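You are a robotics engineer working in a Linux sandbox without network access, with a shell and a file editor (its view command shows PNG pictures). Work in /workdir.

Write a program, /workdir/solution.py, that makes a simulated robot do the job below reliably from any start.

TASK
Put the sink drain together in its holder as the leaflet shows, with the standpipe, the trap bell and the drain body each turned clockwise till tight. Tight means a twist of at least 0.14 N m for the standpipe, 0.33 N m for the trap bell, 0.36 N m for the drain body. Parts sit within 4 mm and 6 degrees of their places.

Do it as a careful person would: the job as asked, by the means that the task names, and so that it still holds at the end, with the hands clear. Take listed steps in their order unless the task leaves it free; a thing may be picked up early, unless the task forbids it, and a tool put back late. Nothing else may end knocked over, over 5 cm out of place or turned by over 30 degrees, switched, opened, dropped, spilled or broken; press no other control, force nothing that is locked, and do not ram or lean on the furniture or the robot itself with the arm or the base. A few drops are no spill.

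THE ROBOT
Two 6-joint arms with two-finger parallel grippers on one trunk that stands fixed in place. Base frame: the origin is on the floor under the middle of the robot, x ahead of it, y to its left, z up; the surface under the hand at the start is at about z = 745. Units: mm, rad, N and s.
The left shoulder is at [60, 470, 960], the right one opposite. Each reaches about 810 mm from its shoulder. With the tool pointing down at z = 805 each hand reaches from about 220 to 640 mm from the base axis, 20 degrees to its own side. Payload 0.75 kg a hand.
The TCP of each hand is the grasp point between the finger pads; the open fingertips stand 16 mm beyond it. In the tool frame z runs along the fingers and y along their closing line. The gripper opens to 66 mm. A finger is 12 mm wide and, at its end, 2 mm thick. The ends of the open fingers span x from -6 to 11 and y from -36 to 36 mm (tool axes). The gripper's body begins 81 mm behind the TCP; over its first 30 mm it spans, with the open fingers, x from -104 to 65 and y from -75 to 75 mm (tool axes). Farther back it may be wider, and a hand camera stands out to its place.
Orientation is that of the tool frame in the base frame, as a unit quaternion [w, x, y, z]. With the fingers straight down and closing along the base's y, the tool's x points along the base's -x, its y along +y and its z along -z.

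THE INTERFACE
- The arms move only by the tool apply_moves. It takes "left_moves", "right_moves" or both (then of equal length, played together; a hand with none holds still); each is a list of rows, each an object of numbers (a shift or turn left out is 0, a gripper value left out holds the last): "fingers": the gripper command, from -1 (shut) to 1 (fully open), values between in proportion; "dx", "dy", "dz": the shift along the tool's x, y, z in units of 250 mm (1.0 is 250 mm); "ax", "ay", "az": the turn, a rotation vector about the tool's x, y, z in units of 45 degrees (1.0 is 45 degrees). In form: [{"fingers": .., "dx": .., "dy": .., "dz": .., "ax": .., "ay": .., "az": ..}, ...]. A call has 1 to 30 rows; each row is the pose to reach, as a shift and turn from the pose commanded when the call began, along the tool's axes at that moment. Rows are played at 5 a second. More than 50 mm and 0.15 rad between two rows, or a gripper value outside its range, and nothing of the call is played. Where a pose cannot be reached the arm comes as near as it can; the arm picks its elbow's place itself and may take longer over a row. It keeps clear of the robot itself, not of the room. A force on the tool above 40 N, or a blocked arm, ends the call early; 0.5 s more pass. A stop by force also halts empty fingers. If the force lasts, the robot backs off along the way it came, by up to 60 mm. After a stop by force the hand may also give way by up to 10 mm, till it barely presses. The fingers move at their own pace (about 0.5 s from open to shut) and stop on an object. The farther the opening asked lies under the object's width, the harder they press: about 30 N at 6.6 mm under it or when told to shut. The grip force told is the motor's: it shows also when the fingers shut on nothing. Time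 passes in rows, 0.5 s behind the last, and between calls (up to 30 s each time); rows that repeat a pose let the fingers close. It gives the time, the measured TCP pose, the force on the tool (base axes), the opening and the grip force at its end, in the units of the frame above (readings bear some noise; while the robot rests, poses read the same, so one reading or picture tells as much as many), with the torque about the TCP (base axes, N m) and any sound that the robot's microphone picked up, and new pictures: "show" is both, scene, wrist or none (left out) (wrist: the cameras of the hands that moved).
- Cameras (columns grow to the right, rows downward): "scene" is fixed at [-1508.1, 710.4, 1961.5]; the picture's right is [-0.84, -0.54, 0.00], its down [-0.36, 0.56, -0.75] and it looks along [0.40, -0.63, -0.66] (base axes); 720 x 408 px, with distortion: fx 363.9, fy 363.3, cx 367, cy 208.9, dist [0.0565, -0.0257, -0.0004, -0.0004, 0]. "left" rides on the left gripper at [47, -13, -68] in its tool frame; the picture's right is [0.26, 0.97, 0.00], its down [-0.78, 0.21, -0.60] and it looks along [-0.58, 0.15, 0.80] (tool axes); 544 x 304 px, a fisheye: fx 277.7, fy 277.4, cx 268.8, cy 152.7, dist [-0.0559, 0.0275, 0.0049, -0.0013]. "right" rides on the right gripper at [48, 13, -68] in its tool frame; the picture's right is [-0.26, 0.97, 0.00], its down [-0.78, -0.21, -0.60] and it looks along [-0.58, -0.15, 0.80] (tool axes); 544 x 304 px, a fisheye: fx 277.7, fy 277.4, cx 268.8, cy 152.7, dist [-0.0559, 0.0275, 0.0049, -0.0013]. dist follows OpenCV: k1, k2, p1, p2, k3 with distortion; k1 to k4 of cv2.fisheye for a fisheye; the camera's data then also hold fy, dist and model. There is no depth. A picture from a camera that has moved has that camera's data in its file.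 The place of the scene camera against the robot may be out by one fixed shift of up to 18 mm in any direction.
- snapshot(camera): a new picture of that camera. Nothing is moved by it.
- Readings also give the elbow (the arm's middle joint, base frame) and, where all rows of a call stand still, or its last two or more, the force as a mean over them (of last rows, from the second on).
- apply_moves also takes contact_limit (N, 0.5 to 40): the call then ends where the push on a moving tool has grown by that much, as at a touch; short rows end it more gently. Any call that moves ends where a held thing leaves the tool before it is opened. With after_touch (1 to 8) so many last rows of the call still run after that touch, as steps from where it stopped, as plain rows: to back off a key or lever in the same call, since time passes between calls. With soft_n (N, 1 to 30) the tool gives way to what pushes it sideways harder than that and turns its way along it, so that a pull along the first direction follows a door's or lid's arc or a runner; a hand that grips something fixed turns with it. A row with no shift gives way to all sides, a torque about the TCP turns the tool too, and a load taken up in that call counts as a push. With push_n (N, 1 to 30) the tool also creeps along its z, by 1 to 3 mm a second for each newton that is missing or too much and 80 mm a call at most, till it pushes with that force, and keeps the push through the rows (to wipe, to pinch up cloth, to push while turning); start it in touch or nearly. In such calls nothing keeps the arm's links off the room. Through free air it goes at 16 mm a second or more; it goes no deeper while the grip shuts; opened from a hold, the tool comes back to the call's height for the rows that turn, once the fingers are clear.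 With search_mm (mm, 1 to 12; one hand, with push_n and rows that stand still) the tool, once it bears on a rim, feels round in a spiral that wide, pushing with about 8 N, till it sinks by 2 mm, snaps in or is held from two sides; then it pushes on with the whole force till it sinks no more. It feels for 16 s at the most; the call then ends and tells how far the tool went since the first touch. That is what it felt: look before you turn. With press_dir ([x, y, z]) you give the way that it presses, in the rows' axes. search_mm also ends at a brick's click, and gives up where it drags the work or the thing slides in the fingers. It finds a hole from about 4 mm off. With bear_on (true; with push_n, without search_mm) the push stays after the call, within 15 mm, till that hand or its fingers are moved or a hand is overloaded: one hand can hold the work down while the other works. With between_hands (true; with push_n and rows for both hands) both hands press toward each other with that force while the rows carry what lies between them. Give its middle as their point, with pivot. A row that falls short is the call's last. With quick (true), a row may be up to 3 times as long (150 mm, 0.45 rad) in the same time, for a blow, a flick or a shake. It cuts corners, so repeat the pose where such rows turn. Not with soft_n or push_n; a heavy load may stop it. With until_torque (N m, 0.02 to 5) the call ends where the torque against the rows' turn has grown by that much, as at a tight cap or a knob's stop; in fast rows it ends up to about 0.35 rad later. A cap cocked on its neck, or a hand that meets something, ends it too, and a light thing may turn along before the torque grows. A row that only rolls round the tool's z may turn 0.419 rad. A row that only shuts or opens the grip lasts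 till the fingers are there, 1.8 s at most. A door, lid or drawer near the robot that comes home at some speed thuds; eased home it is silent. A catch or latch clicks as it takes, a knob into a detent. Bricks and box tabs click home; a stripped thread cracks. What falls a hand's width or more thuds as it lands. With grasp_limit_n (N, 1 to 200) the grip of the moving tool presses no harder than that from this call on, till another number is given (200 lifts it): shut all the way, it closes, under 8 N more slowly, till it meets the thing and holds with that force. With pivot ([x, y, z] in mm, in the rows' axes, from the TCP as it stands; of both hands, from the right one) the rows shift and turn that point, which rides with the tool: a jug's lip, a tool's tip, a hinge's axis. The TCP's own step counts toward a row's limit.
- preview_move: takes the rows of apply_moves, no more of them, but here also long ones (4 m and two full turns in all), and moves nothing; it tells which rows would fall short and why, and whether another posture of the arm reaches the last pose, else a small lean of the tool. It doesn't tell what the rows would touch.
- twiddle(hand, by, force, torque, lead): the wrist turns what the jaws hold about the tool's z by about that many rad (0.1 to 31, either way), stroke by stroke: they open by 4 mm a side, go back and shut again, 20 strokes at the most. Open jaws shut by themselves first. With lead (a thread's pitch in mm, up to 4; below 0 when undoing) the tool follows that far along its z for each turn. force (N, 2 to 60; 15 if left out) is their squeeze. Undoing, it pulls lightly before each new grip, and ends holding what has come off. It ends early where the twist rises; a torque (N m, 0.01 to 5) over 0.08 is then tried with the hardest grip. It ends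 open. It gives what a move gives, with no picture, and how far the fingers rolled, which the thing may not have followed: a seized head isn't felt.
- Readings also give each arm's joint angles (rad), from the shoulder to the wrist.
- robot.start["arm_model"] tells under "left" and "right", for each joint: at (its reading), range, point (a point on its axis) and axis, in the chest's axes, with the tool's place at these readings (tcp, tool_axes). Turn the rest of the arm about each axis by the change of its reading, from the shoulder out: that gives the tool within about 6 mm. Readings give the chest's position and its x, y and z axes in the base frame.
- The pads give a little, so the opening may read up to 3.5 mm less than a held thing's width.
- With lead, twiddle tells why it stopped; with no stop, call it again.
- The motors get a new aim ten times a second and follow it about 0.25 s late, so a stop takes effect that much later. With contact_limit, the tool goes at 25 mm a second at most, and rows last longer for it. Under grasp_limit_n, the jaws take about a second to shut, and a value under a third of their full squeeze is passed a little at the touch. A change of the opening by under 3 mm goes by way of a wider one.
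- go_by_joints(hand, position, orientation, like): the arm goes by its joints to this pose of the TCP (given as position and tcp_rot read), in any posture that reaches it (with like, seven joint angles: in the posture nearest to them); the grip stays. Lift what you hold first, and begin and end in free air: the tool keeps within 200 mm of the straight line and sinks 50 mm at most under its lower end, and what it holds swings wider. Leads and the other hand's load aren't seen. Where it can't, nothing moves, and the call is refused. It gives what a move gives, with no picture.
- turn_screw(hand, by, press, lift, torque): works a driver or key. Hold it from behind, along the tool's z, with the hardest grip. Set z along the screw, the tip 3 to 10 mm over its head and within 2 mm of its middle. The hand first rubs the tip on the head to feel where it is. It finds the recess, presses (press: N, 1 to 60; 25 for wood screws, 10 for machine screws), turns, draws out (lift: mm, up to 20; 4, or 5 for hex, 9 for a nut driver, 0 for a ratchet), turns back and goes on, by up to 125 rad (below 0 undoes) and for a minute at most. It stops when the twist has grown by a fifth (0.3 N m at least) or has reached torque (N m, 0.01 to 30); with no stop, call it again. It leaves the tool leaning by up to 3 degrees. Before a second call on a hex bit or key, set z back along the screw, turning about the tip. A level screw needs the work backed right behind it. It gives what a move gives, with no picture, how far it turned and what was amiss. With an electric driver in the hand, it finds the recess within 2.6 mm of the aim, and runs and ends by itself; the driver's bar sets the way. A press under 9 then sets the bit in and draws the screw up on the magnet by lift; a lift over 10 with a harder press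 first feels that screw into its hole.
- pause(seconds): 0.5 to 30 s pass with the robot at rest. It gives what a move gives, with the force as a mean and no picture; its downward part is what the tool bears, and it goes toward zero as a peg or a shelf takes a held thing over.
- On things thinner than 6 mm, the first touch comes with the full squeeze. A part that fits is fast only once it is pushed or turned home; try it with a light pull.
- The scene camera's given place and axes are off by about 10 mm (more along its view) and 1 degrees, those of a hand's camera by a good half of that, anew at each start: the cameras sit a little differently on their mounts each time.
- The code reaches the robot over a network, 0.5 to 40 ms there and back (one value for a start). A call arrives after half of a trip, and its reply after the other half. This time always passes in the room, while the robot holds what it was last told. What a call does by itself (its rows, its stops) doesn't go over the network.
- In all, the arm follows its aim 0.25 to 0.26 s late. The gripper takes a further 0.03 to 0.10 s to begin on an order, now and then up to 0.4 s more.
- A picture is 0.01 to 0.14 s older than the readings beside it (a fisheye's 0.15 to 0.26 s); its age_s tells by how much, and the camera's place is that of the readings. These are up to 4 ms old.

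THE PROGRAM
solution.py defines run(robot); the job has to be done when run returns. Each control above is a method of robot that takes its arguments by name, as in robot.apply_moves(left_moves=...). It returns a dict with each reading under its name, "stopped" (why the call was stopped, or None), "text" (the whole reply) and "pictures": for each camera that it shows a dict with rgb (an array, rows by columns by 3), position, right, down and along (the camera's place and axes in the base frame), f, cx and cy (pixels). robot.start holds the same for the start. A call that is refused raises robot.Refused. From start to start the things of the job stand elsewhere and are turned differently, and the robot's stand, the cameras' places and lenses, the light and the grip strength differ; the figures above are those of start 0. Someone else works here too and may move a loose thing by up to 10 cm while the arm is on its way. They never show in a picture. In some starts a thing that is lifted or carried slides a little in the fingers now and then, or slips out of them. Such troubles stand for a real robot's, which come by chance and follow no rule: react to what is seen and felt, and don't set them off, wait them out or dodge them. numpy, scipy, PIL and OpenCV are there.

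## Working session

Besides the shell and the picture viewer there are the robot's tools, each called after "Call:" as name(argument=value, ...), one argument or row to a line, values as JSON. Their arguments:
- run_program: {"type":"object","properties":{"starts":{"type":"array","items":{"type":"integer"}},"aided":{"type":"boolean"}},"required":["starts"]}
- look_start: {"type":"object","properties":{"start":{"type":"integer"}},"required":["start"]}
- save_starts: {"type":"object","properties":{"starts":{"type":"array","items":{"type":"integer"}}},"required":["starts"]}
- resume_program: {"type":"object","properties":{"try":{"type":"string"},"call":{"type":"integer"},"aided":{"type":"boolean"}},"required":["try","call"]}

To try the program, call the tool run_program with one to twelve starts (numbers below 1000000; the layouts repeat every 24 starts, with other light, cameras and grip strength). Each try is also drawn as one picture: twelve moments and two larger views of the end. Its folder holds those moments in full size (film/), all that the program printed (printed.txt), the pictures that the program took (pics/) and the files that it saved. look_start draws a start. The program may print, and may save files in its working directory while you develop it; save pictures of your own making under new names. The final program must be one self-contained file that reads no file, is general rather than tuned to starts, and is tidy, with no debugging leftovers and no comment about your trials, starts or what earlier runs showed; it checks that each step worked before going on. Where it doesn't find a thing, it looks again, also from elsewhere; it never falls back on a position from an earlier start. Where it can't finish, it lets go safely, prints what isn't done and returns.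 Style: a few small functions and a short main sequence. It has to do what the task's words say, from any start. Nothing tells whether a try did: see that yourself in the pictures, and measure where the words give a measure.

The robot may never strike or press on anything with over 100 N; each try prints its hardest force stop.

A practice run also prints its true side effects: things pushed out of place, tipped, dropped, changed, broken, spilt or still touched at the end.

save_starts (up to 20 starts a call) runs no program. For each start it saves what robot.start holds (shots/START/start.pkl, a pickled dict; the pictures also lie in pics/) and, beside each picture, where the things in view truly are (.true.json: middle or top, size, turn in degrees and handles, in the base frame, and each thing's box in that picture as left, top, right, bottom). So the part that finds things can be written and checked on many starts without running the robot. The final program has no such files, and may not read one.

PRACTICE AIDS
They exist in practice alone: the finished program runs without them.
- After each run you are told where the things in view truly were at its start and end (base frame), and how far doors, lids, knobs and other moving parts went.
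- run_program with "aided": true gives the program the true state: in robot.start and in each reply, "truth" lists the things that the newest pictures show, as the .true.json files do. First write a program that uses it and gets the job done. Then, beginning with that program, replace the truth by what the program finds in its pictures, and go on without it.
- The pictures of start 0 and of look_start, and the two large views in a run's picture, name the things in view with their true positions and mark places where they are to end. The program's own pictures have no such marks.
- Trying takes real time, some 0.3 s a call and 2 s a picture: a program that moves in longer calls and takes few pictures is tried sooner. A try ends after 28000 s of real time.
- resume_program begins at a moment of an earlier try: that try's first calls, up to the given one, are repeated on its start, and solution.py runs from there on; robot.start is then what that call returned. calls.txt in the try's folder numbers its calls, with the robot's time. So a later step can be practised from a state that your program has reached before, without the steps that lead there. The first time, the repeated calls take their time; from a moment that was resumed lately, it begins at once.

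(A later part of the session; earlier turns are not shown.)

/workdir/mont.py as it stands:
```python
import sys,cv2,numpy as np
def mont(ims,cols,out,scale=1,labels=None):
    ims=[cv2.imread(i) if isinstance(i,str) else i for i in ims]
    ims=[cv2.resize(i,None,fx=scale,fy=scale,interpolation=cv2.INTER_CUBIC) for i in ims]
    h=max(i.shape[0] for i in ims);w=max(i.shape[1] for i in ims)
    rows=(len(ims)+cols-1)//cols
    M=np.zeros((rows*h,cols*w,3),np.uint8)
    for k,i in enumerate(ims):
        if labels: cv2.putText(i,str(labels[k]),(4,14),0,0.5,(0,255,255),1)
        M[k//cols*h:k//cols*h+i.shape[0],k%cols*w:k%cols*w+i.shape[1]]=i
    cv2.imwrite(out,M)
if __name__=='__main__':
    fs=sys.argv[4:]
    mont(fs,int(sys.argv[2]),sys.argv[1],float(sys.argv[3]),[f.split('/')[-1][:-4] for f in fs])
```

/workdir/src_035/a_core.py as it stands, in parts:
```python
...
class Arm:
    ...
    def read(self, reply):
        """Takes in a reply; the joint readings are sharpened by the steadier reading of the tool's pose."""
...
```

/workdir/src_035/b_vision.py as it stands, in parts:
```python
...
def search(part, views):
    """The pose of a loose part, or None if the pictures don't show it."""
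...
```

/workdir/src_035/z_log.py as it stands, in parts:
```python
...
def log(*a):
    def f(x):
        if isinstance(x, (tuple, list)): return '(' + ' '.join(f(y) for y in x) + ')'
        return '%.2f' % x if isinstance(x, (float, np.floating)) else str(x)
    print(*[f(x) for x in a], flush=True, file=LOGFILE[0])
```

View /workdir/v/a.png

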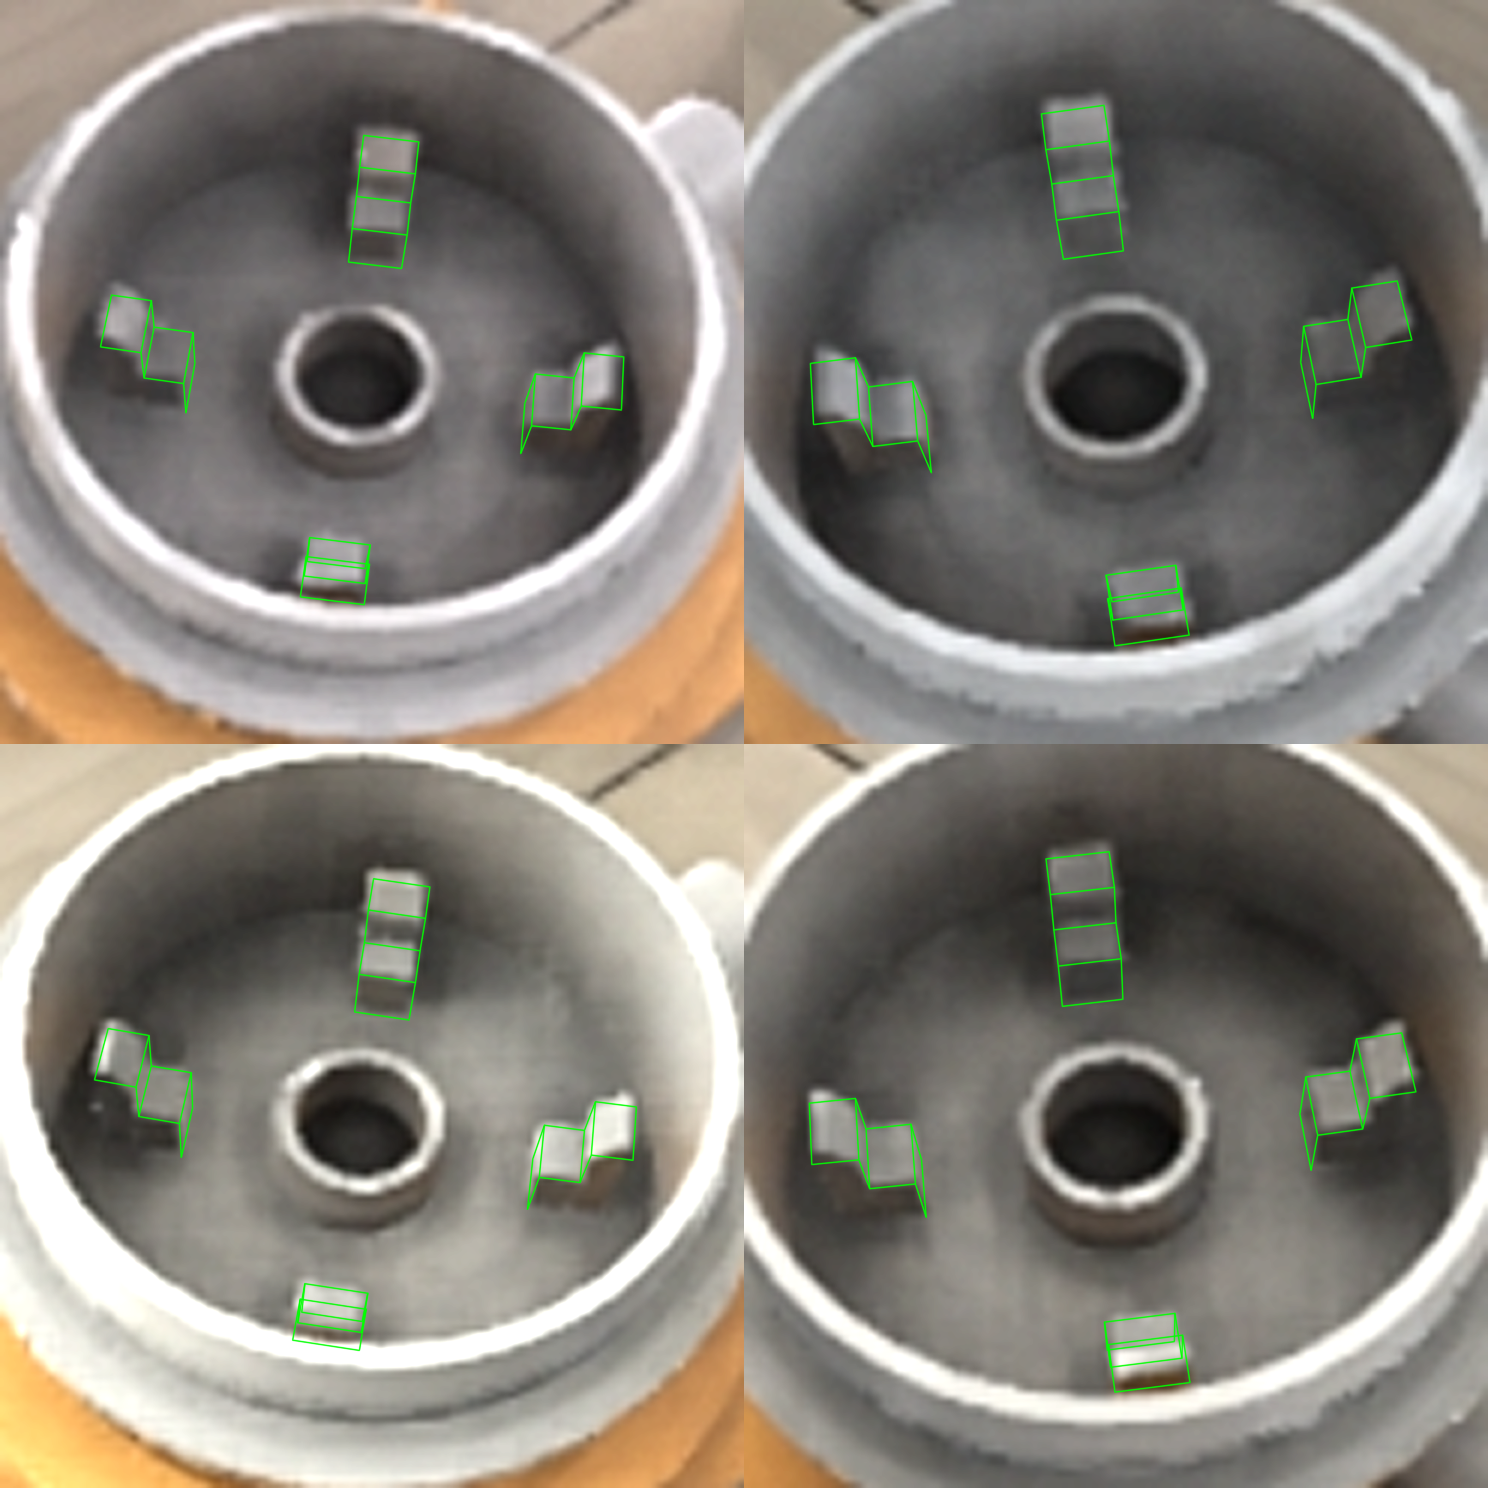

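```bash
cd /workdir; cat > stats.py <<'E'
import re,sys,glob,numpy as np
run=sys.argv[1]; what=sys.argv[2:]
for name in what:
    print('=====',name)
    for d in sorted(glob.glob(f'runs/{run}_start*'),key=lambda d:int(d.split('start')[1])):
        txt=open(d+'/log.txt').read()
        m=re.search(r'STEP \d install [a-z ]*%s.*?(?=\nSTEP|\Z)'%name,txt,re.S)
        if not m: continue
        out=[]
        for l in m.group(0).split('\n'):
            l=re.sub(r'\s+',' ',l).replace('[ ','[').replace(' ]',']')
            if l.startswith('PLAN'): out.append('|'+re.search(r'(left|right) (True|False)',l).group(0).replace('eft','').replace('ight','').replace(' True','').replace(' False',' relay'))
            elif l.startswith(' held'):
                e=re.search(r'ERR (\[.*?\]) yaw (\S+)',l); q=re.search(r'\((\d\.\d\d) ',l)
                last='h%s q%s y%s'%(e.group(1),q.group(1),e.group(2)) if e else 'h?'
            elif l.startswith(' mouth'):
                out.append(last+' m'+str(np.round(np.array(l[8:-1].split(),float)[:3],1)).replace('  ',' ').replace('[ ','['))
            elif l.startswith(' pressed'):
                out.append('P'+str(np.round(np.array(re.search(r'\[(.*?)\]',l).group(1).split(),float),1)).replace('  ',' ').replace('[ ','['))
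            elif l.startswith('TROUBLE'): out.append('T:'+l[8:50])
        print(d.split('start')[1],' '.join(out)[:260])
E
python3 stats.py 035 cup pipe bell body basket guard
```

```text
===== cup
48 |l h[0.8 -0.4 0.3] q0.78 y-0.8 m[0.2 -0.4 -1.4] P[7.8 2. 10.6] P[1.8 -1.5 0.3]
49 |l h[-0.5 0.4 -0.1] q0.75 y0.2 m[0.4 1. -0. ] P[-0.4 -0.3 0.5]
50 |l h[0.9 0.2 0.9] q0.69 y91.6 m[0.8 0.2 0.1] P[3.4 -4.8 12.9] P[3.6 -5.5 11.9] P[3.4 -4.4 12.7] h[4.9 -3.2 7.] q0.41 y92.0 m[0.8 0.6 0.3] P[2.5 -4.9 11.7] P[2.3 -6.2 8.9] P[1.4 -5.  9. ] h[7.2 -5.4 5.3] q0.37 y102.1 m[0.2 -0.1 -1.4] P[3.7 -5.3 12.8] P[3.9 -6.2
51 |l T:the trap cup has slipped out of the finger |l h[-0.4 0.5 0.6] q0.83 y0.8 m[-0.8 0.2 0.7] P[-3.1 -6.9 9.3] P[0.6 -1.3 -0.5]
52 |l h[-0.5 0.6 0.2] q0.75 y1.1 m[0.4 -0.2 0.2] P[1.2 -1.5 0.1]
53 |l h[-1. 0.3 1.3] q0.72 y-1.2 m[-0. -0.6 0.5] P[-2. -7.2 12.2] P[1.1 -1.8 1.6]
54 |l h[-0.6 -0.7 0.6] q0.73 y0.0 m[0.7 0.4 -0.4] P[0.9 -0.5 -0.1]
55 |l h[-1.4 0.3 0.6] q0.77 y0.7 m[1.1 0. 0.2] P[3.4 -4.8 15.5] P[2.6 -5. 14.3] P[1.6 -5.3 12.7] h[3. 1. 9.5] q0.55 y-3.1 m[-0.3 -0.  0.8] P[2.9 -4.5 15.8] P[3.8 -4.6 15.9] P[3.5 -4.6 15.7] h[-0.2 -1.5 2.3] q0.73 y1.0 m[1. -0.1 1.5] P[-0.1 0.8 -1. ]
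56 |l h[-0.1 -1.4 2.3] q0.65 y90.6 m[-0.2 0.5 0. ] P[1.6 -6.9 15.9] P[2. -4.7 15.6] P[2.6 -5.4 15.4] h[0.9 -7.3 5.] q0.37 y91.9 m[-0.7 0.1 -0.8] P[1.9 -3.3 15.2] P[1.9 -4.6 15.2] P[2. -4. 15.5] h[1.1 -6.3 3.7] q0.36 y89.9 m[1.1 -0.4 1. ] P[2.7 -5.6 15.2] P[2.5 -5
57 |l h[0.1 -0.2 -0.5] q0.78 y-0.3 m[0.2 0.1 0.5] P[-0.1 -1.1 -0.5]
58 |l h[-0.8 -0.5 0.4] q0.81 y-0.8 m[0.5 0.3 0.2] P[-2. -6.6 11.7] P[0.2 -2.1 -0.2]
59 |l h[-0.1 -0.2 0.4] q0.86 y-0.1 m[0.1 0.1 -0.7] P[-0.5 -5.6 12.5] P[0.7 -1.4 -0. ]
===== pipe
48 |r T:the standpipe is not where it was 100 |r h[-0.6 0. -0.6] q0.83 y0.0 m[-0.3 0.2 0.8] P[0.7 0.7 -0.2]
49 |r h[-1.6 1. -0.8] q0.88 y0.0 m[-0.7 0.6 -0.2] P[0.5 0.8 0.2]
50 |l h[0.4 0.8 0.1] q0.92 y0.0 m[-0.4 -0.1 0.6] P[1.6 0.3 0.4]
51 |l h[-0.8 -0.9 -0.5] q0.91 y0.0 m[-0.9 0.1 -0.9] P[0.9 -0.2 -0.5]
52 |l h[0.2 0.7 0.] q0.87 y0.0 m[-0.3 -0.9 0.3] P[1.8 -2.  3.3] P[2.5 -1.8 1.2]
53 |l h[-0.9 0.2 -0.4] q0.83 y0.0 m[0.8 0.6 0.2] P[1.2 0.2 0.2]
54 |r h[-0.7 -0.5 -0.7] q0.82 y0.0 m[-0. -1. -0.2] P[0.4 0. -0.6]
55 |l h[-1. -0.1 0.1] q0.71 y0.0 m[0.9 -0.2 0.4] P[1. -1.4 0.1]
56 |l h[0.2 -0.3 0.3] q0.95 y0.0 m[0.5 0.4 -0.8] P[1.1 -0.4 0.3]
57 |l h[-0.2 -0.6 -0.5] q0.86 y0.0 m[0.6 -0.2 0.7] P[0.3 -0. -0.4]
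58 |l h[-0.8 -0.9 -0.6] q0.88 y0.0 m[-0.3 0.3 0.6] P[0.6 -0.5 0.1]
59 |l h[0.5 -0.3 -0.3] q0.92 y0.0 m[0.1 0.6 0.4] P[0.2 0.3 0.2]
===== bell
48 |l h[-1. -1. 0.2] q0.61 y0.5 m[0.2 0.3 -1. ] P[0.4 -1.2 -0.5]
49 |l T:the left arm cannot reach [398. 243. 844.] |l h[-0. 1.5 1.] q0.75 y8.6 m[-0.5 0.3 -0.6] P[1.6 0.4 0.4]
50 |l h[1.1 0.6 -0.3] q0.61 y1.4 m[0.3 -0.2 0.9] P[0.1 0.4 -0.5]
51 |l h[-0.3 0.8 -0.3] q0.67 y-3.2 m[-0.5 0. -0.7] P[-0.7 0.5 -0.5]
52 |l h[0.2 0.9 0.6] q0.69 y0.9 m[0.2 -0.4 -1.5] P[0.3 0.8 -0.1]
53 |l h[-1. 0.9 1.] q0.63 y-2.9 m[0.6 0.2 -0. ] P[0.6 0.4 -0. ]
54 |r h[-1.1 0.5 -0.2] q0.60 y-3.7 m[-0.3 0.3 0.2] P[1. 0.8 1.9]
55 |l h[-2.8 0.4 2.5] q0.65 y-4.7 m[-0.  0.  1.3] P[2.1 -1.4 6.2] P[-0.1 -0.7 2.2] P[0.4 -1.9 2.7] h[-2.5 1.6 1.2] q0.57 y-5.0 m[-0.5 -0.2 -1.1] P[-0.4 0.2 0.4]
56 |l h[-1. 0.3 -0.] q0.61 y4.3 m[-0.1 -0.4 -0.7] P[0.7 -0.4 0.3]
57 |l T:the left arm cannot reach [334. 296. 788.] |l h[-0.7 -0.2 -0.7] q0.67 y-0.2 m[-0.2 0.4 -0.7] P[-0.2 -1.7 -0.4]
58 |l h[-0.9 0.1 0.9] q0.67 y1.7 m[0.3 -0.1 0.2] P[1.1 -0.4 -0.3]
59 |l h[-0.8 -0.1 0.5] q0.61 y4.3 m[-0.4 0. -0.8] P[0.4 -0.8 -0.9]
===== body
48 |r h[0.2 0.5 0.3] q0.87 y0.0 m[0.3 0.1 -0.4] P[-0.2 0.4 -0.8]
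49 |r h[-0.3 1.4 -0.8] q0.64 y0.0 m[0.8 -0.4 -0.8] P[1.6 0.3 0.8]
50 |r h[-0.4 0.6 0.6] q0.79 y0.0 m[0.3 -0. -1.1] P[0.6 1.4 1.1]
51 |r h[-0.5 -1. -0.4] q0.77 y0.0 m[0.8 0.2 0.2] P[0.8 0.2 -0.1]
52 |r h[5.4 -0.4 9.3] q0.49 y0.0 m[0.3 0.1 0.7] P[-2.3 3.8 4.9] P[-1.5 3.1 2.1] P[2. -0.1 -3.9]
53 |r relay h[-1.3 -0.2 0.2] q0.81 y0.0 m[-0.2 0.2 -0.7] P[1.6 1.9 3.2] P[1.4 0.8 -0.2] |l h[0.3 -0.7 0.] q0.69 y0.0 m[0.9 -1.1 -0.2] P[1.8 -0.4 0.3]
54 |r h[-4. -3.8 3.8] q0.57 y0.0 m[-0.1 -0.2 -1. ] P[2.8 -2.5 -4.7]
55 |r h[0. -0.1 0.6] q0.91 y0.0 m[0.4 0.8 0.2] P[1.8 -0.1 2.4] P[0.9 0.3 -0.1]
56 |r h[1.5 -4. 4.9] q0.87 y0.0 m[-1. -0. -1.8] P[0.8 0.4 -0.2]
57 |r h[-0.8 -0.6 0.7] q0.88 y0.0 m[-0.4 0.6 -0.3] P[1.1 -0.4 -0.7]
58 |r h[0.6 0.8 0.1] q0.81 y0.0 m[0.7 0.2 -0.3] P[1.  0.9 -0.5]
59 |r h[-0.1 0. 0.1] q0.83 y0.0 m[0.6 -1.  1.6] P[0.7 1. 1.3]
===== basket
48 |r h[0.2 -0.2 0.5] q0.70 y0.8 m[-0.7 0.3 -1.6] P[1.4 1.7 0.5]
49 |r h[-1.4 0.3 0.4] q0.74 y-0.3 m[-0.2 0.4 -0.9] P[1. -0.2 -0.1]
50 |r h[-0.8 -0. 0.8] q0.74 y0.3 m[0.  0.3 -0.8] P[1. 0.2 0.3]
51 |r h[-0.3 -1.2 0.9] q0.53 y-0.3 m[-0.2 0. -0.1] P[1.2 1.8 1. ]
52 |r h[-1. 0.8 0.8] q0.87 y-0.1 m[-0.3 0.2 0.2] P[0.4 0.6 -0.1]
53 |r relay h[-0.5 -0.9 0.2] q0.86 y0.1 m[0.1 -0.8 -0.4] P[0.5 0.6 0.1] |l h[-0.5 -0.4 0.4] q0.75 y0.1 m[-0.1 0.4 0.8] P[0.8 -0.1 0.1]
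54 |r h[-0.2 -0.2 -0.3] q0.87 y0.1 m[0.3 -0.1 -0.6] P[1.5 1.5 0.2]
55 |r h[-0.9 -0.2 0.1] q0.89 y0.1 m[0.3 -0.6 -1. ] P[0.7 2.8 -0.6]
56 |r h[0.7 -0.3 0.3] q0.70 y1.0 m[0.3 -0.2 -1.8] P[2.1 1. 1.4]
57 |r h[-0.7 -1.1 0.1] q0.63 y0.2 m[0.3 0. 0.6] P[0.8 0.6 -0. ]
58 |r h[-0.4 -0.3 -1.] q0.77 y0.0 m[0.4 -0.2 0.4] P[0.6 0.9 -0.7]
59 |r h[-0.4 -0.3 0.1] q0.77 y0.1 m[-0.4 0.1 -0.6] P[-0.6 0.1 -0.4]
===== guard
48 |l h[-0.4 -0. -0.5] q0.78 y0.0 m[0.7 -0.5 0.8] P[1.2 -1.2 2.7] P[0.8 -0.8 -0.4]
49 |r h[-0.8 1.2 0.4] q0.70 y0.0 m[0.4 0.4 -0.2] P[1.3 1. 0.8]
50 |l h[-0.6 0.5 0.5] q0.95 y0.0 m[0.9 -0.1 0.3] P[0.9 -1.3 5.6] P[1.3 -1.4 5.5] P[0.3 -1.2 0.2]
51 |r h[-0.3 -1.5 0.8] q0.86 y0.0 m[-0.4 0.7 1.4] P[1.3 0.9 0.8]
52 |l T:the splash guard is not where it was 478 |r h[-2.2 -0.6 0.7] q0.73 y0.0 m[0.4 -0.3 0.1] P[1.3 1.5 5. ] P[0.5 1. 1.2]
53 |l h[0.4 0.5 -0.1] q0.77 y0.0 m[0.5 -0.5 -0.3] P[1.5 -1.2 5.3] P[1. -0.5 3.1] P[0.3 -1.1 0. ]
54 |r h[-0.5 -0.7 0.6] q0.80 y0.0 m[0.3 -0.5 -0.8] P[0.8 1.3 0.4]
55 |l h[-0.5 0. 0.5] q0.80 y0.0 m[-0.9 -0.2 1.3] P[0.8 -1.  1.5]
56 |r h[-0.4 -0.5 -0.2] q0.90 y0.0 m[0.3 0.1 -0.8] P[1.7 1.5 5.6] P[1.8 -0.3 4.5] P[2.6 0.1 0.2]
57 |l h[0.2 -0.4 1.5] q0.88 y0.0 m[0.  0.8 -0. ] P[0.5 -0.5 2.5] P[1. 0.3 0.9]
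58 |r h[-0.6 -0. 0.1] q0.76 y0.0 m[-0.  0.6 -0.9] P[0. 0.3 1. ]
59 |l h[-0.9 0.6 1.1] q0.88 y0.0 m[-0.2 0.3 -1. ] P[0.6 -1.  0.4]
```

```bash
cd /workdir; for s in 52 54 56; do sed -n '/STEP 6/,/STEP 7/p' runs/035_start$s/log.txt | grep -E "PLAN|held|shut|mouth|pressed|inspect" | cut -c1-200; ls runs/035_start$s | grep held | tail -12 | head -4 | tr '\n' ' '; echo; done; grep -h -B3 "cannot reach" runs/035_start{49,57}/log.txt | cut -c1-200
```

```text
PLAN drain body right True 73.02 [440.37 -12.13 814.  ] [155.    19.42]
  shut 11.80 34.20 [ 0.35 -0.03  1.28  0.05 -0.11 -0.11] 0.02
  held drain body [ -4.1   -1.34 112.21] tilt 1.78 (0.49 169) 10.80 [-2.83 -0.37 -8.2   0.82  1.6   0.  ] ERR [ 6.9 -5.5 12.2] yaw 0.0 truetilt 11 #378
  held drain body [-1.54  1.64 83.3 ] tilt 0.85 (0.49 167) 10.90 [-0.25  0.55 -1.41  0.57  0.56 -0.  ] ERR [ 5.4 -0.4  9.3] yaw 0.0 truetilt 6 #384
  mouth [0.31 0.11 0.7  0.05 0.02 0.02]
  pressed [-2.29  3.81  4.88] (-0.70 1.20 10.10)
  pressed [-1.5   3.08  2.08] (8.50 12.60 1.90)
  pressed [ 1.96 -0.08 -3.92] (9.30 12.00 -3.10)
  inspect drain body [-0.51  1.   69.23] tilt 0.13 (0.93 216) ERR [-0.5 -0.   0.2] yaw 0.0 truetilt 0 #396
d048_held_r.jpg d049_held_l.jpg d050_held_r.jpg d051_held_l.jpg 
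PLAN drain body right True 73.53 [ 442.07 -114.71  814.  ] [155.    19.35]
  shut 11.90 21.00 [-0.03 -0.23  0.87  0.07 -0.08 -0.67] 0.06
  held drain body [ -1.09   2.67 115.45] tilt 3.76 (0.42 149) 11.30 [-0.34  2.22 -9.13  3.45 -0.09 -0.  ] ERR [ 7.8 -4.4 15.5] yaw 0.0 truetilt 12 #355
  held drain body [-9.91  0.29 77.84] tilt 4.00 (0.57 139) 11.30 [-8.23  1.84 -6.51  2.19  3.05 -0.  ] ERR [-4.  -3.8  3.8] yaw 0.0 truetilt 6 #363
  mouth [-0.08 -0.18 -1.03 -0.05 -0.06 -0.11]
  pressed [ 2.77 -2.54 -4.7 ] (-0.30 2.40 7.80)
  inspect drain body [-1.15  0.33 69.4 ] tilt 0.13 (0.89 229) ERR [-1.1  0.3  0.4] yaw 0.0 truetilt 0 #374
d048_held_r.jpg d049_held_l.jpg d050_held_r.jpg d051_held_l.jpg 
PLAN drain body right True 73.38 [493.49 -64.11 814.  ] [155.    19.71]
  shut 11.80 23.90 [ 0.04 -0.18  0.2   0.05 -0.12 -0.43] 0.05
  held drain body [ -0.64  -1.43 122.61] tilt 1.50 (0.45 151) 10.70 [-2.25 -2.9  -0.15 -1.52  0.59 -0.  ] ERR [-6.6  0.6 14.6] yaw 0.0 truetilt 8 #474
  held drain body [ 5.51 -6.05 81.88] tilt 4.29 (0.87 163) 11.00 [ 2.55 -7.48 -3.4  -4.52 -0.05 -0.  ] ERR [ 1.5 -4.   4.9] yaw 0.0 truetilt 4 #478
  mouth [-0.95 -0.01 -1.79 -0.05  0.16  0.34]
  pressed [ 0.85  0.4  -0.2 ] (4.10 2.00 11.60)
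  inspect drain body [ 0.05  0.43 69.17] tilt 0.19 (0.86 223) ERR [ 0.  -0.6  0.2] yaw 0.0 truetilt 0 #491
d073_held_r.jpg d074_held_l.jpg d075_held_r.jpg d076_held_l.jpg 
STEP 3 install trap bell cpu 20.14
PLAN trap bell left True 61.00 [543.99 -59.36 799.  ] [135.   -55.62]
  near trap bell [-143.44  302.72   -0.46] tilt 0.11 (0.69 88) 0.75 88 ERR [-1.6 -0.8 -0.5] yaw -2.8 truetilt 0 #265
TROUBLE the left arm cannot reach [398. 243. 844.] 267
--
PLAN trap bell left True 69.58 [489.81  41.65 799.  ] [155.   -69.88]
  near trap bell [-157.27  255.66   -1.46] tilt 0.17 (0.87 87) 0.87 87 ERR [ 0.4  0.1 -1.5] yaw 0.9 truetilt 0 #274
  near trap bell [-156.94  255.5    -2.  ] tilt 0.38 (0.78 137) 0.70 50 ERR [ 0.7 -0.1 -2. ] yaw -0.6 truetilt 0 #278
TROUBLE the left arm cannot reach [334. 296. 788.] 279
```

```bash
cd /workdir; R=runs/035_start; python3 mont.py v/a.png 2 0.7 ${R}52/d048_held_r.jpg ${R}52/d049_held_l.jpg ${R}54/d048_held_r.jpg ${R}54/d049_held_l.jpg ${R}56/d073_held_r.jpg ${R}56/d074_held_l.jpg; sed -n '/STEP 6/,/STEP 7/p' runs/035_start5[0137-9]/log.txt | grep -E "held" | cut -c1-200; cat runs/035_start52/calls.txt | sed -n '366,386p' | cut -c1-150
```

```text
  held drain body [ -3.79  -0.6  112.88] tilt 0.81 (0.82 154) 11.20 [-0.93  1.98 -0.23  0.84 -0.15  0.  ] ERR [-0.8  0.3  1.9] yaw 0.0 truetilt 1 #648
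  held drain body [-0.43  1.55 84.56] tilt 0.10 (0.79 156) 11.20 [-0.03  0.02 -0.21 -0.02  0.07  0.  ] ERR [-0.4  0.6  0.6] yaw 0.0 truetilt 0 #652
  held drain body [ -0.43   0.72 118.11] tilt 0.59 (0.70 155) 11.20 [0.49 2.67 0.51 0.58 0.41 0.  ] ERR [-0.4 -1.3  0.1] yaw 0.0 truetilt 1 #465
  held drain body [-3.48 -0.99 81.56] tilt 0.43 (0.77 153) 11.20 [-0.03  0.05 -0.25  0.08  0.11  0.  ] ERR [-0.5 -1.  -0.4] yaw 0.0 truetilt 0 #472
  held drain body [-149.16   61.14   39.31] tilt 0.97 (0.87 146) 12.60 [ 1.95  0.43 -0.04  0.23 -0.8   0.  ] ERR [-0.2 -0.   0.3] yaw 0.0 truetilt 1 #402
  held drain body [-149.19   61.01   10.23] tilt 0.17 (0.81 145) 12.60 [ 0.3   0.15  0.1   0.1  -0.03  0.  ] ERR [-1.3 -0.2  0.2] yaw 0.0 truetilt 0 #405
  held drain body [  1.51  -0.6  118.7 ] tilt 0.76 (0.67 123) 12.20 [ 0.44 -3.58 -0.81 -0.67 -0.63  0.  ] ERR [-0.5 -0.6  0.7] yaw 0.0 truetilt 1 #432
  held drain body [ 0.35 -0.72 86.04] tilt 0.58 (0.69 126) 12.20 [ 0.65 -0.81 -0.29 -0.37 -0.14  0.  ] ERR [ 0.3 -0.7  0. ] yaw 0.0 truetilt 0 #435
  held drain body [  1.05   3.9  118.53] tilt 0.97 (0.76 166) 12.30 [ 1.58  3.31 -2.58  1.   -0.46 -0.  ] ERR [ 0.1 -0.1  0.5] yaw 0.0 truetilt 1 #440
  held drain body [-0.82  0.38 83.7 ] tilt 0.41 (0.88 166) 12.30 [-0.53  0.47 -0.43  0.2   0.34  0.  ] ERR [-0.8 -0.6  0.7] yaw 0.0 truetilt 1 #444
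  held drain body [  0.73   0.87 116.16] tilt 0.45 (0.76 177) 12.30 [ 1.23  2.23 -0.4   0.53 -0.36  0.  ] ERR [ 0.7 -0.1  0.2] yaw 0.0 truetilt 0 #385
  held drain body [-0.43  0.78 84.07] tilt 0.39 (0.81 171) 12.30 [-0.18  0.32 -0.15  0.21  0.1   0.  ] ERR [0.6 0.8 0.1] yaw 0.0 truetilt 1 #390
  held drain body [ -2.23   3.46 117.06] tilt 0.93 (0.74 174) 11.70 [ 1.42  4.12  0.63  1.04 -0.28  0.  ] ERR [-0.2  0.4  1.1] yaw 0.0 truetilt 1 #391
  held drain body [ 0.9   0.01 83.07] tilt 0.18 (0.83 171) 11.70 [-0.09  0.06 -0.02  0.02  0.03  0.  ] ERR [-0.1  0.   0.1] yaw 0.0 truetilt 0 #394
366 959.1 s apply_moves
367 961.9 s apply_moves
368 964.0 s apply_moves
369 966.2 s apply_moves
370 968.3 s apply_moves
371 969.6 s apply_moves
372 972.8 s apply_moves
373 976.5 s apply_moves
374 979.9 s apply_moves
375 982.2 s apply_moves
376 987.3 s apply_moves
377 988.1 s apply_moves
378 988.8 s apply_moves
379 992.5 s apply_moves
380 994.6 s apply_moves
381 996.9 s apply_moves
382 999.1 s apply_moves
383 999.8 s apply_moves
384 1000.5 s apply_moves
385 1003.4 s apply_moves
386 1008.2 s apply_moves
```

View /workdir/v/a.png

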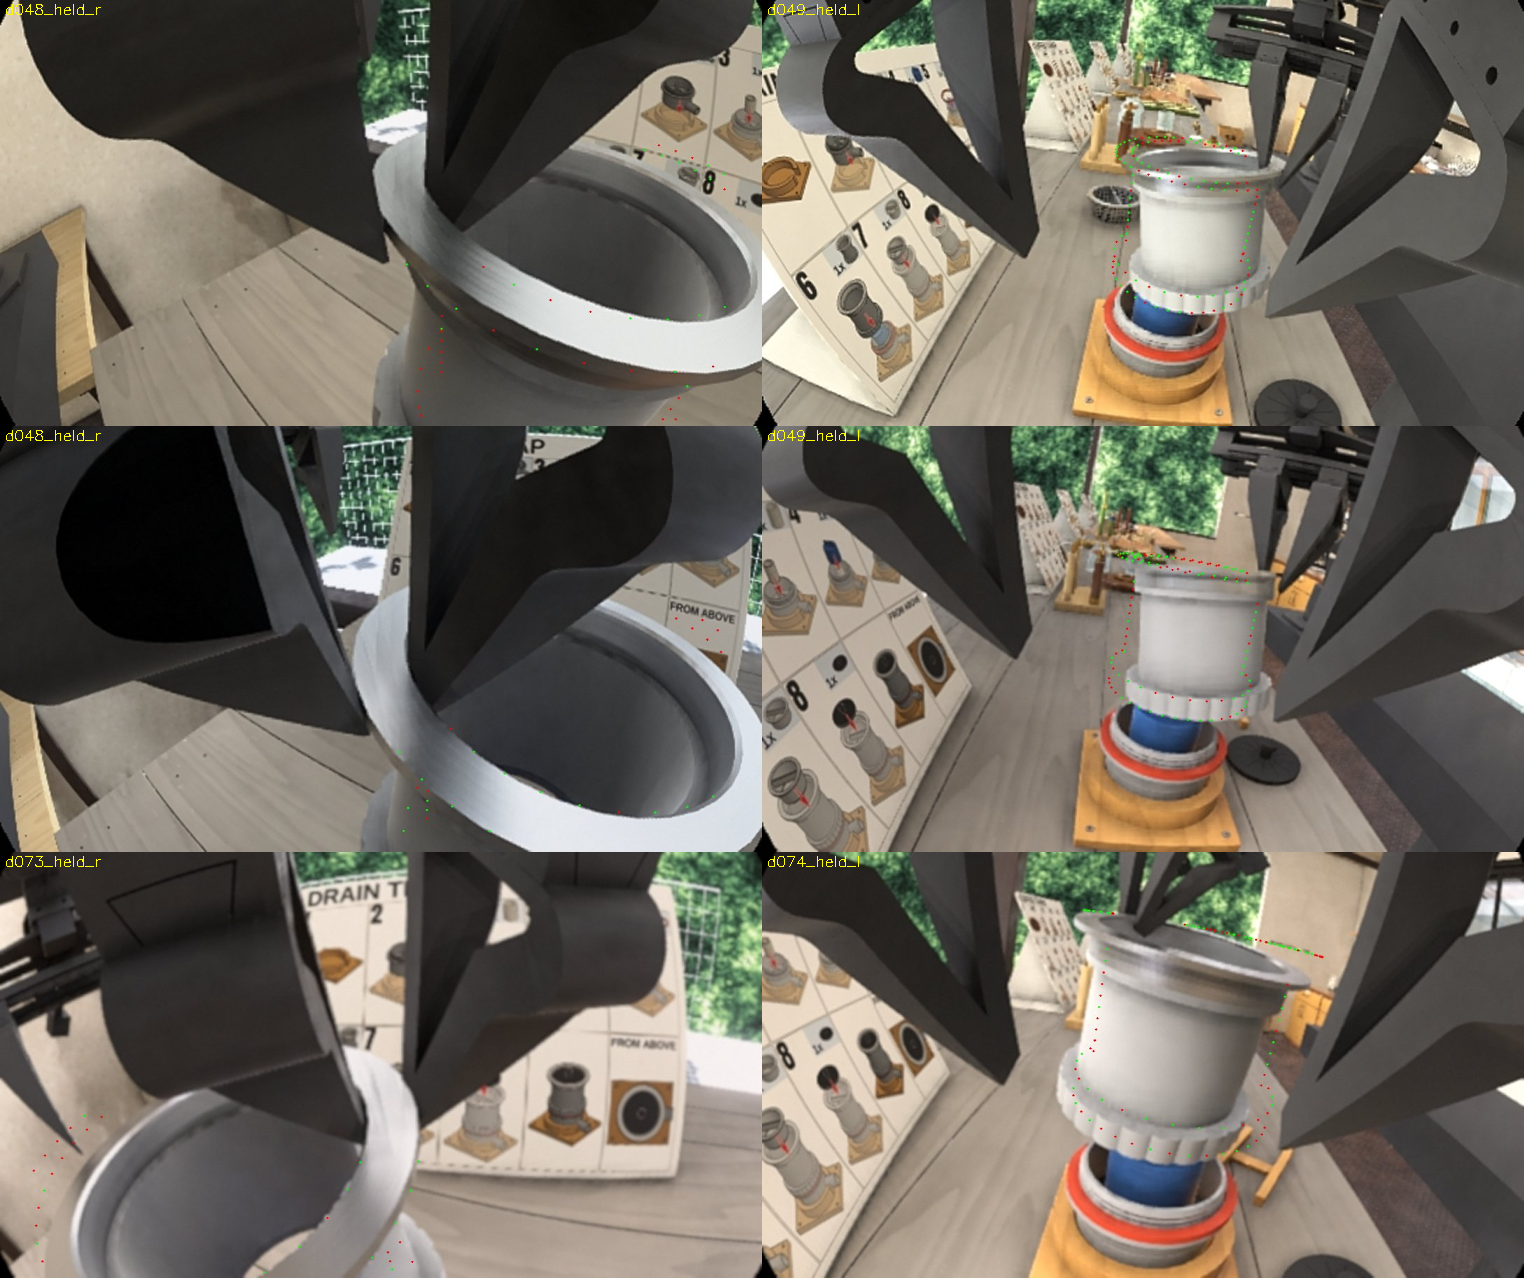

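```bash
cd /workdir; cat > /tmp/d.py <<'E'
import re,glob,numpy as np
for d in sorted(glob.glob('runs/035_start*')):
    out=[];first=False
    for l in open(d+'/log.txt'):
        if l.startswith('PLAN'): first=True
        if l.startswith('  held') and first:
            first=False
            m=re.search(r'held (.*?) \[.*?\) (\S+) \[(.*?)\] ERR.*truetilt (\d+)',l)
            v=np.array(m.group(3).split(),float)
            out.append('%s z%+.0f xy%.0f t%s'%(m.group(1)[-6:].split()[-1],v[2],np.hypot(*v[:2]),m.group(4)))
    print(d[-2:],' | '.join(out))
E
python3 /tmp/d.py; sed -n '/STEP 0/,/TROUBLE/p' runs/035_start51/log.txt | cut -c1-200; grep -E "search trap cup" runs/035_start{51,56}/log.txt | cut -c1-120 | head -30
```

```text
48 cup z+1 xy2 t1 | ndpipe z+0 xy1 t0 | bell z-0 xy2 t1 | gasket z+1 xy1 t0 | body z+2 xy3 t2 | basket z+0 xy1 t1 | guard z-1 xy1 t1
49 cup z+2 xy1 t2 | ndpipe z-0 xy1 t1 | bell z-0 xy1 t1 | gasket z-3 xy2 t1 | body z+0 xy3 t2 | basket z-0 xy2 t2 | guard z+1 xy2 t0
50 cup z+0 xy1 t1 | cup z-1 xy1 t1 | cup z-1 xy1 t1 | ndpipe z-1 xy2 t0 | bell z-1 xy1 t0 | gasket z-0 xy2 t0 | body z-0 xy2 t1 | basket z-0 xy1 t1 | guard z-0 xy0 t0
51 cup z+0 xy1 t1 | ndpipe z+0 xy0 t0 | bell z+1 xy1 t0 | gasket z+1 xy1 t1 | body z+1 xy3 t1 | basket z+0 xy0 t3 | guard z+1 xy0 t0
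52 cup z+1 xy1 t1 | ndpipe z-1 xy1 t0 | bell z+1 xy1 t0 | gasket z+1 xy2 t0 | body z-8 xy3 t11 | basket z-1 xy4 t6 | guard z+1 xy0 t0
53 cup z+1 xy2 t1 | ndpipe z-1 xy0 t0 | bell z+1 xy2 t0 | gasket z-1 xy5 t1 | body z-0 xy2 t1 | body z-1 xy4 t1 | basket z+1 xy0 t0 | basket z-0 xy1 t0 | guard z+0 xy1 t1
54 cup z-1 xy2 t3 | ndpipe z+0 xy1 t0 | bell z+2 xy1 t1 | gasket z-1 xy0 t0 | body z-9 xy2 t12 | basket z-0 xy0 t0 | guard z+0 xy1 t0
55 cup z-2 xy1 t1 | ndpipe z-1 xy1 t0 | bell z+1 xy1 t0 | gasket z+0 xy2 t1 | body z-1 xy3 t1 | basket z-2 xy2 t2 | guard z-0 xy0 t0
56 cup z-2 xy3 t4 | cup z+1 xy2 t2 | ndpipe z-2 xy1 t0 | bell z+2 xy1 t1 | gasket z+1 xy2 t1 | body z-0 xy4 t8 | basket z+1 xy1 t0 | guard z-0 xy1 t1
57 cup z-0 xy2 t3 | ndpipe z-1 xy1 t0 | bell z+1 xy2 t1 | gasket z-1 xy1 t0 | body z-3 xy4 t1 | basket z+0 xy1 t1 | guard z+1 xy1 t0
58 cup z+2 xy2 t1 | ndpipe z-1 xy0 t1 | bell z+0 xy0 t1 | gasket z-0 xy4 t3 | body z-0 xy3 t0 | basket z-1 xy2 t4 | guard z-0 xy0 t1
59 cup z+1 xy3 t1 | ndpipe z-1 xy1 t0 | bell z+0 xy1 t0 | gasket z+1 xy2 t0 | body z+1 xy4 t1 | basket z+0 xy1 t0 | guard z-1 xy0 t0
STEP 0 install trap cup cpu 16.96
PLAN trap cup left True 71.33 [538.41  -7.98 757.  ] [150.   -17.58]
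  near trap cup [ 24.89 278.88  -0.54] tilt 0.16 (0.94 136) 0.95 135 ERR [ 0.5  0.2 -0.5] yaw 1.1 truetilt 0 #76
  near trap cup [ 24.58 279.15  -0.2 ] tilt 0.36 (0.92 240) 0.91 107 ERR [ 0.2  0.4 -0.2] yaw 0.3 truetilt 0 #80
  at [ 0.07  0.3   0.4  -0.14 -0.21 -0.04]
  shut 4.00 32.70 [-0.12  0.19  0.34 -0.14 -0.25 -0.03] 0.07
cut short left stopped in row 12 (left hand): the held thing left the tool; the commanded pose is now the measured one () [-0.43  0.5   1.73 -0.23  0.4   0.52] [-0.43  0.52  1.74 -0.25  0.33  0.54] [-
TROUBLE the trap cup has slipped out of the fingers 86
runs/035_start51/log.txt:  search trap cup 0.53 0.58 492 [561.51 270.91 745.  ] 0.00
runs/035_start51/log.txt:  search trap cup 0.60 0.57 851 [561.85 270.82 745.  ] 0.00
runs/035_start51/log.txt:  search trap cup 0.70 0.63 817 [556.25 270.53 745.  ] 0.00
runs/035_start51/log.txt:  search trap cup 0.72 0.64 817 [554.74 270.69 745.35] 1.59
runs/035_start51/log.txt:  search trap cup 0.59 0.57 246 [397.81 284.59 776.92] 65.25
runs/035_start56/log.txt:  search trap cup 0.78 0.76 474 [479.36 149.44 745.  ] 0.00
runs/035_start56/log.txt:  search trap cup 0.73 0.64 784 [490.22 -60.89 768.67] 16.65
runs/035_start56/log.txt:  search trap cup 0.74 0.65 785 [490.25 -60.88 768.67] 16.64
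```

```bash
cd /workdir; R=runs/035_start; for s in 48 55 51 53 54; do ls ${R}$s | grep jpg | tr '\n' ' ' | sed 's/\.jpg//g; s/_//g' | cut -c1-900; echo; done | head -3; grep -c . ${R}48/log.txt
```

```text
d001nearl d002nearl d003heldl d004heldr d005heldl d006heldr d008inspectl d009inspectr d010nearr d011nearr d013nearr d014nearr d015heldr d016heldl d017heldr d018heldl d020inspectr d021inspectl d023inspectr d024inspectl d025nearl d026nearl d027heldl d028heldr d029heldl d030heldr d032inspectl d033inspectr d035inspectr d036inspectl d038inspectr d039inspectl d040nearr d041nearr d042heldr d043heldl d044heldr d045heldl d047inspectr d048inspectl d049nearr d050nearr d051heldr d052heldl d053heldr d054heldl d056inspectr d057inspectl d059inspectr d060inspectl d061nearr d062nearr d063heldr d064heldl d065heldr d066heldl d068inspectr d069inspectl d070nearl d071nearl d072heldl d073heldr d074heldl d075heldr d077inspectl d078inspectr 

d001nearl d002nearl d003heldl d004heldr d005heldl d006heldr d007heldl d008heldr d009heldl d010heldr d011heldl d012heldr d013heldl d014heldr d016inspectl d017inspectr d018nearl d019nearl d020heldl d021heldr d022heldl d023heldr d025inspectl d026inspectr d028inspectr d029inspectl d030nearl d031nearl d032heldl d033heldr d034heldl d035heldr d036heldl d037heldr d038heldl d039heldr d041inspectl d042inspectr d044inspectr d045inspectl d047inspectr d048inspectl d049nearl d050nearl d051heldl d052heldr d053heldl d054heldr d056inspectl d057inspectr d058nearr d059nearr d060heldr d061heldl d062heldr d063heldl d065inspectr d066inspectl d068inspectr d069inspectl d070nearr d071nearr d072heldr d073heldl d074heldr d075heldl d077inspectr d078inspectl d079nearl d080nearl d081heldl d082heldr d083heldl d084heldr d086inspectl d087inspectr 
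266
```

```bash
cd /workdir; R=runs/035_start; python3 mont.py v/a.png 2 0.8 ${R}48/d029_held_l.jpg ${R}48/d030_held_r.jpg ${R}48/d035_inspect_r.jpg ${R}55/d035_held_r.jpg ${R}48/d077_inspect_l.jpg ${R}48/d078_inspect_r.jpg
```

```text
(no output)
```

View /workdir/v/a.png

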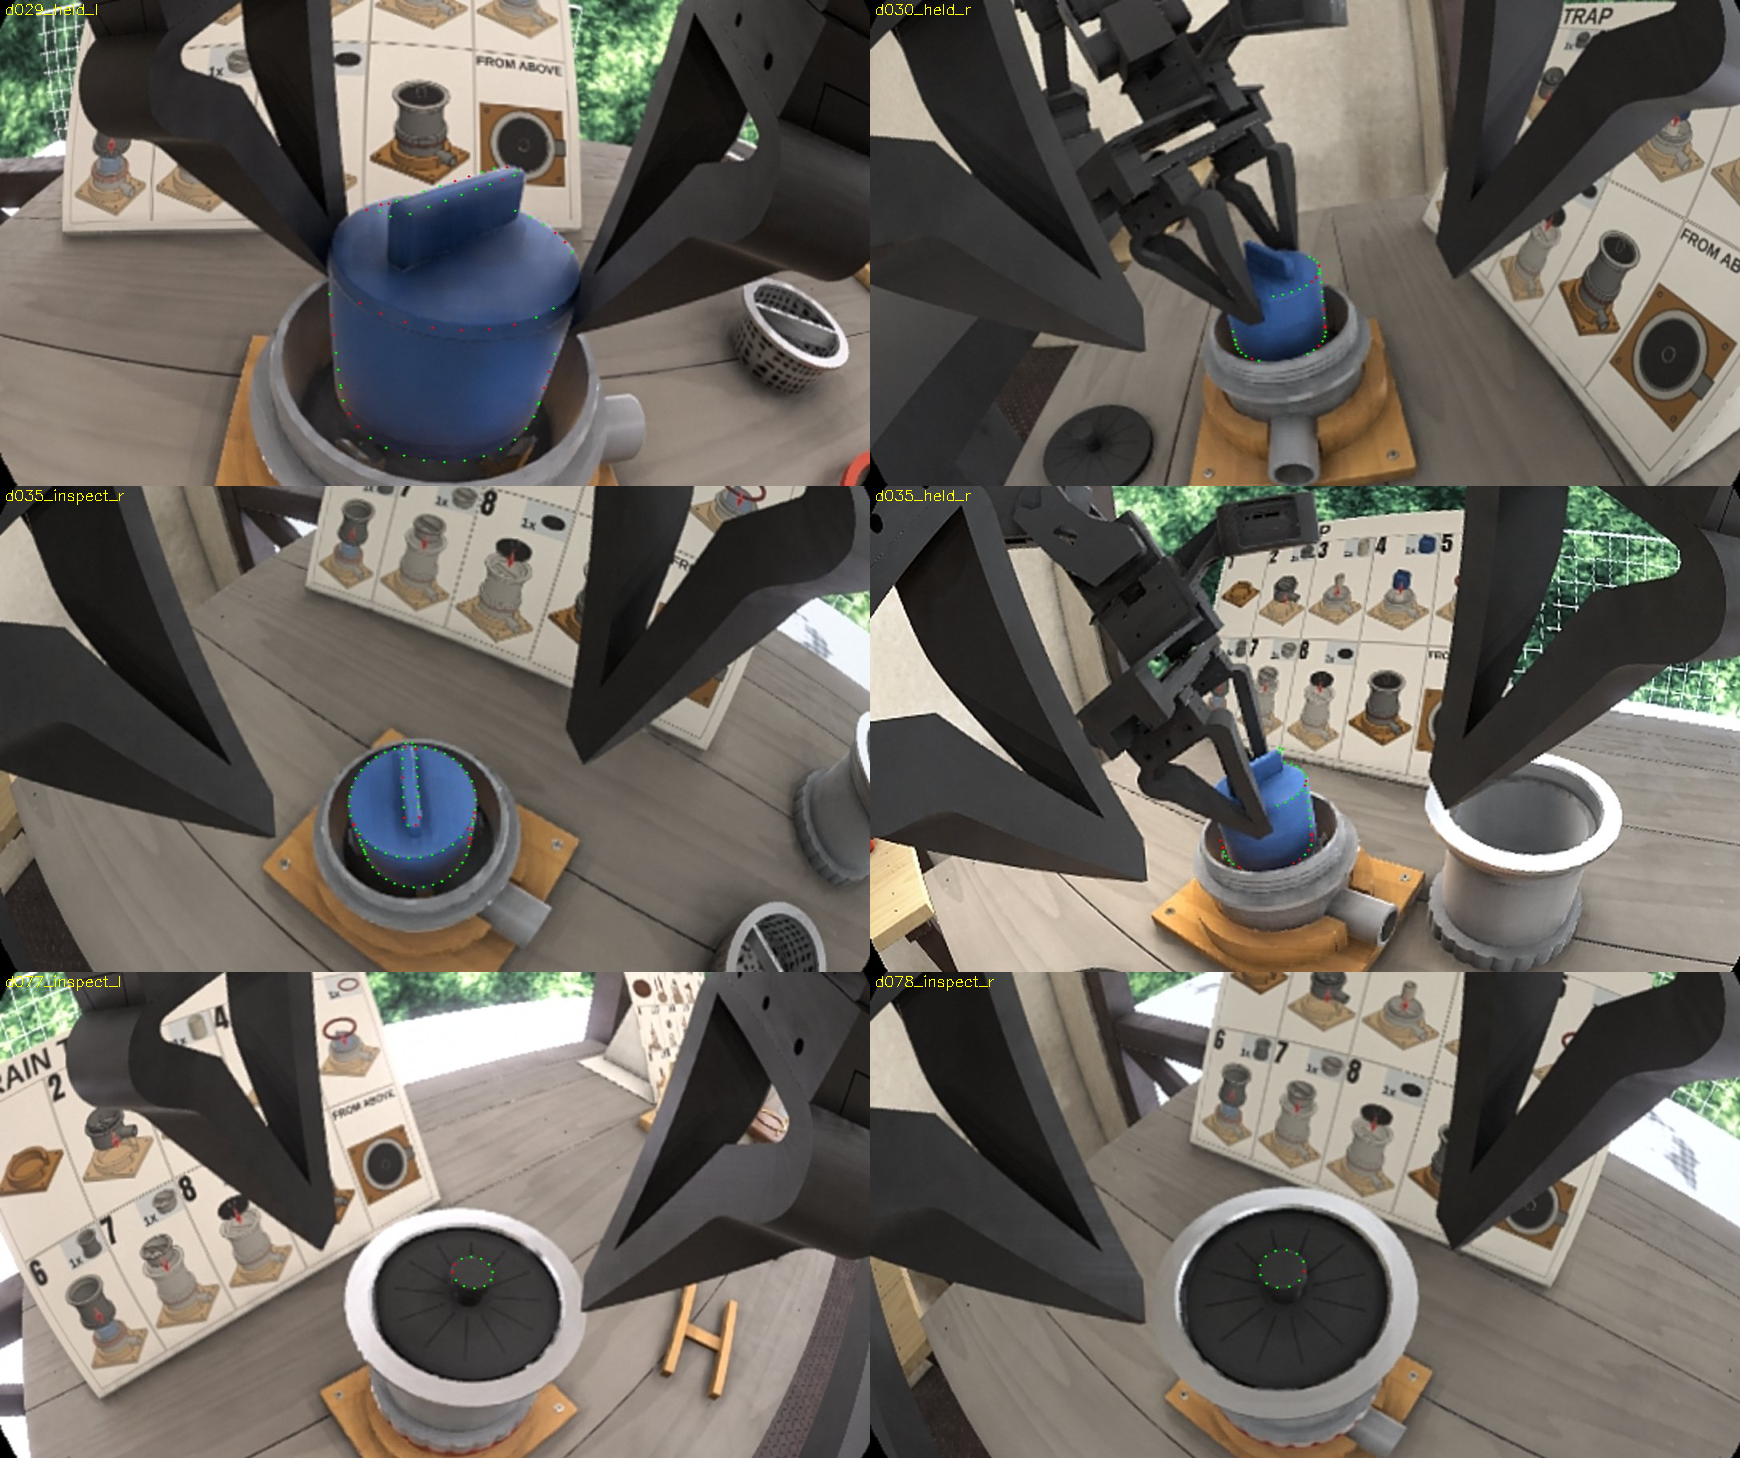

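```bash
cd /workdir; ls runs/035_start48/pics | sed -n '1,8p;100,106p'; ls runs/035_start48/pics | wc -l; cat runs/035_start48/pics/$(ls runs/035_start48/pics | grep json | sed -n '40p'); echo; grep -E "held|near" runs/035_start48/log.txt | head -5 | cut -c1-170; ls runs/035_start48/pics | grep true | head -3
```

```text
000_left.json
000_left.png
000_right.json
000_right.png
000_scene.json
000_scene.png
008_left.json
008_left.png
172_right.png
173_left.json
173_left.png
175_right.json
175_right.png
177_left.json
177_left.png
206
{"position": [329.8, -0.2, 966.8], "right": [0.6836, 0.7296, -0.0183], "down": [0.5119, -0.4615, 0.7246], "along": [0.5202, -0.5047, -0.689], "f": 277.7, "cx": 268.8, "cy": 152.7, "fy": 277.4, "dist": [-0.0559, 0.0275, 0.0049, -0.0013], "model": "fisheye", "age_s": 0.207}
  near trap cup [ -7.25 263.6   -1.06] tilt 0.13 (0.92 141) 0.93 141 ERR [-0.5  0.1 -1.1] yaw 0.4 truetilt 0 #62
  near trap cup [ -7.37 263.62  -1.12] tilt 0.22 (0.92 218) 0.92 76 ERR [-0.6  0.1 -1.1] yaw 0.4 truetilt 0 #66
  held trap cup [ 1.9  -4.76 50.34] tilt 1.17 (0.71 232) 2.80 [ 2.3   0.81  1.18 -0.29 -0.93  3.75] ERR [-0.1 -0.7  1.3] yaw 0.2 truetilt 1 #76
  held trap cup [-0.2  -1.39 39.32] tilt 0.13 (0.78 230) 2.80 [ 0.21  0.03 -0.2   0.05  0.03 -0.75] ERR [ 0.8 -0.4  0.3] yaw -0.8 truetilt 0 #79
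  near standpipe [  -2.25 -131.49   -0.4 ] tilt 0.06 (0.97 71) 0.97 71 ERR [ 0.  -0.5 -0.4] yaw 0.0 truetilt 0 #96
```

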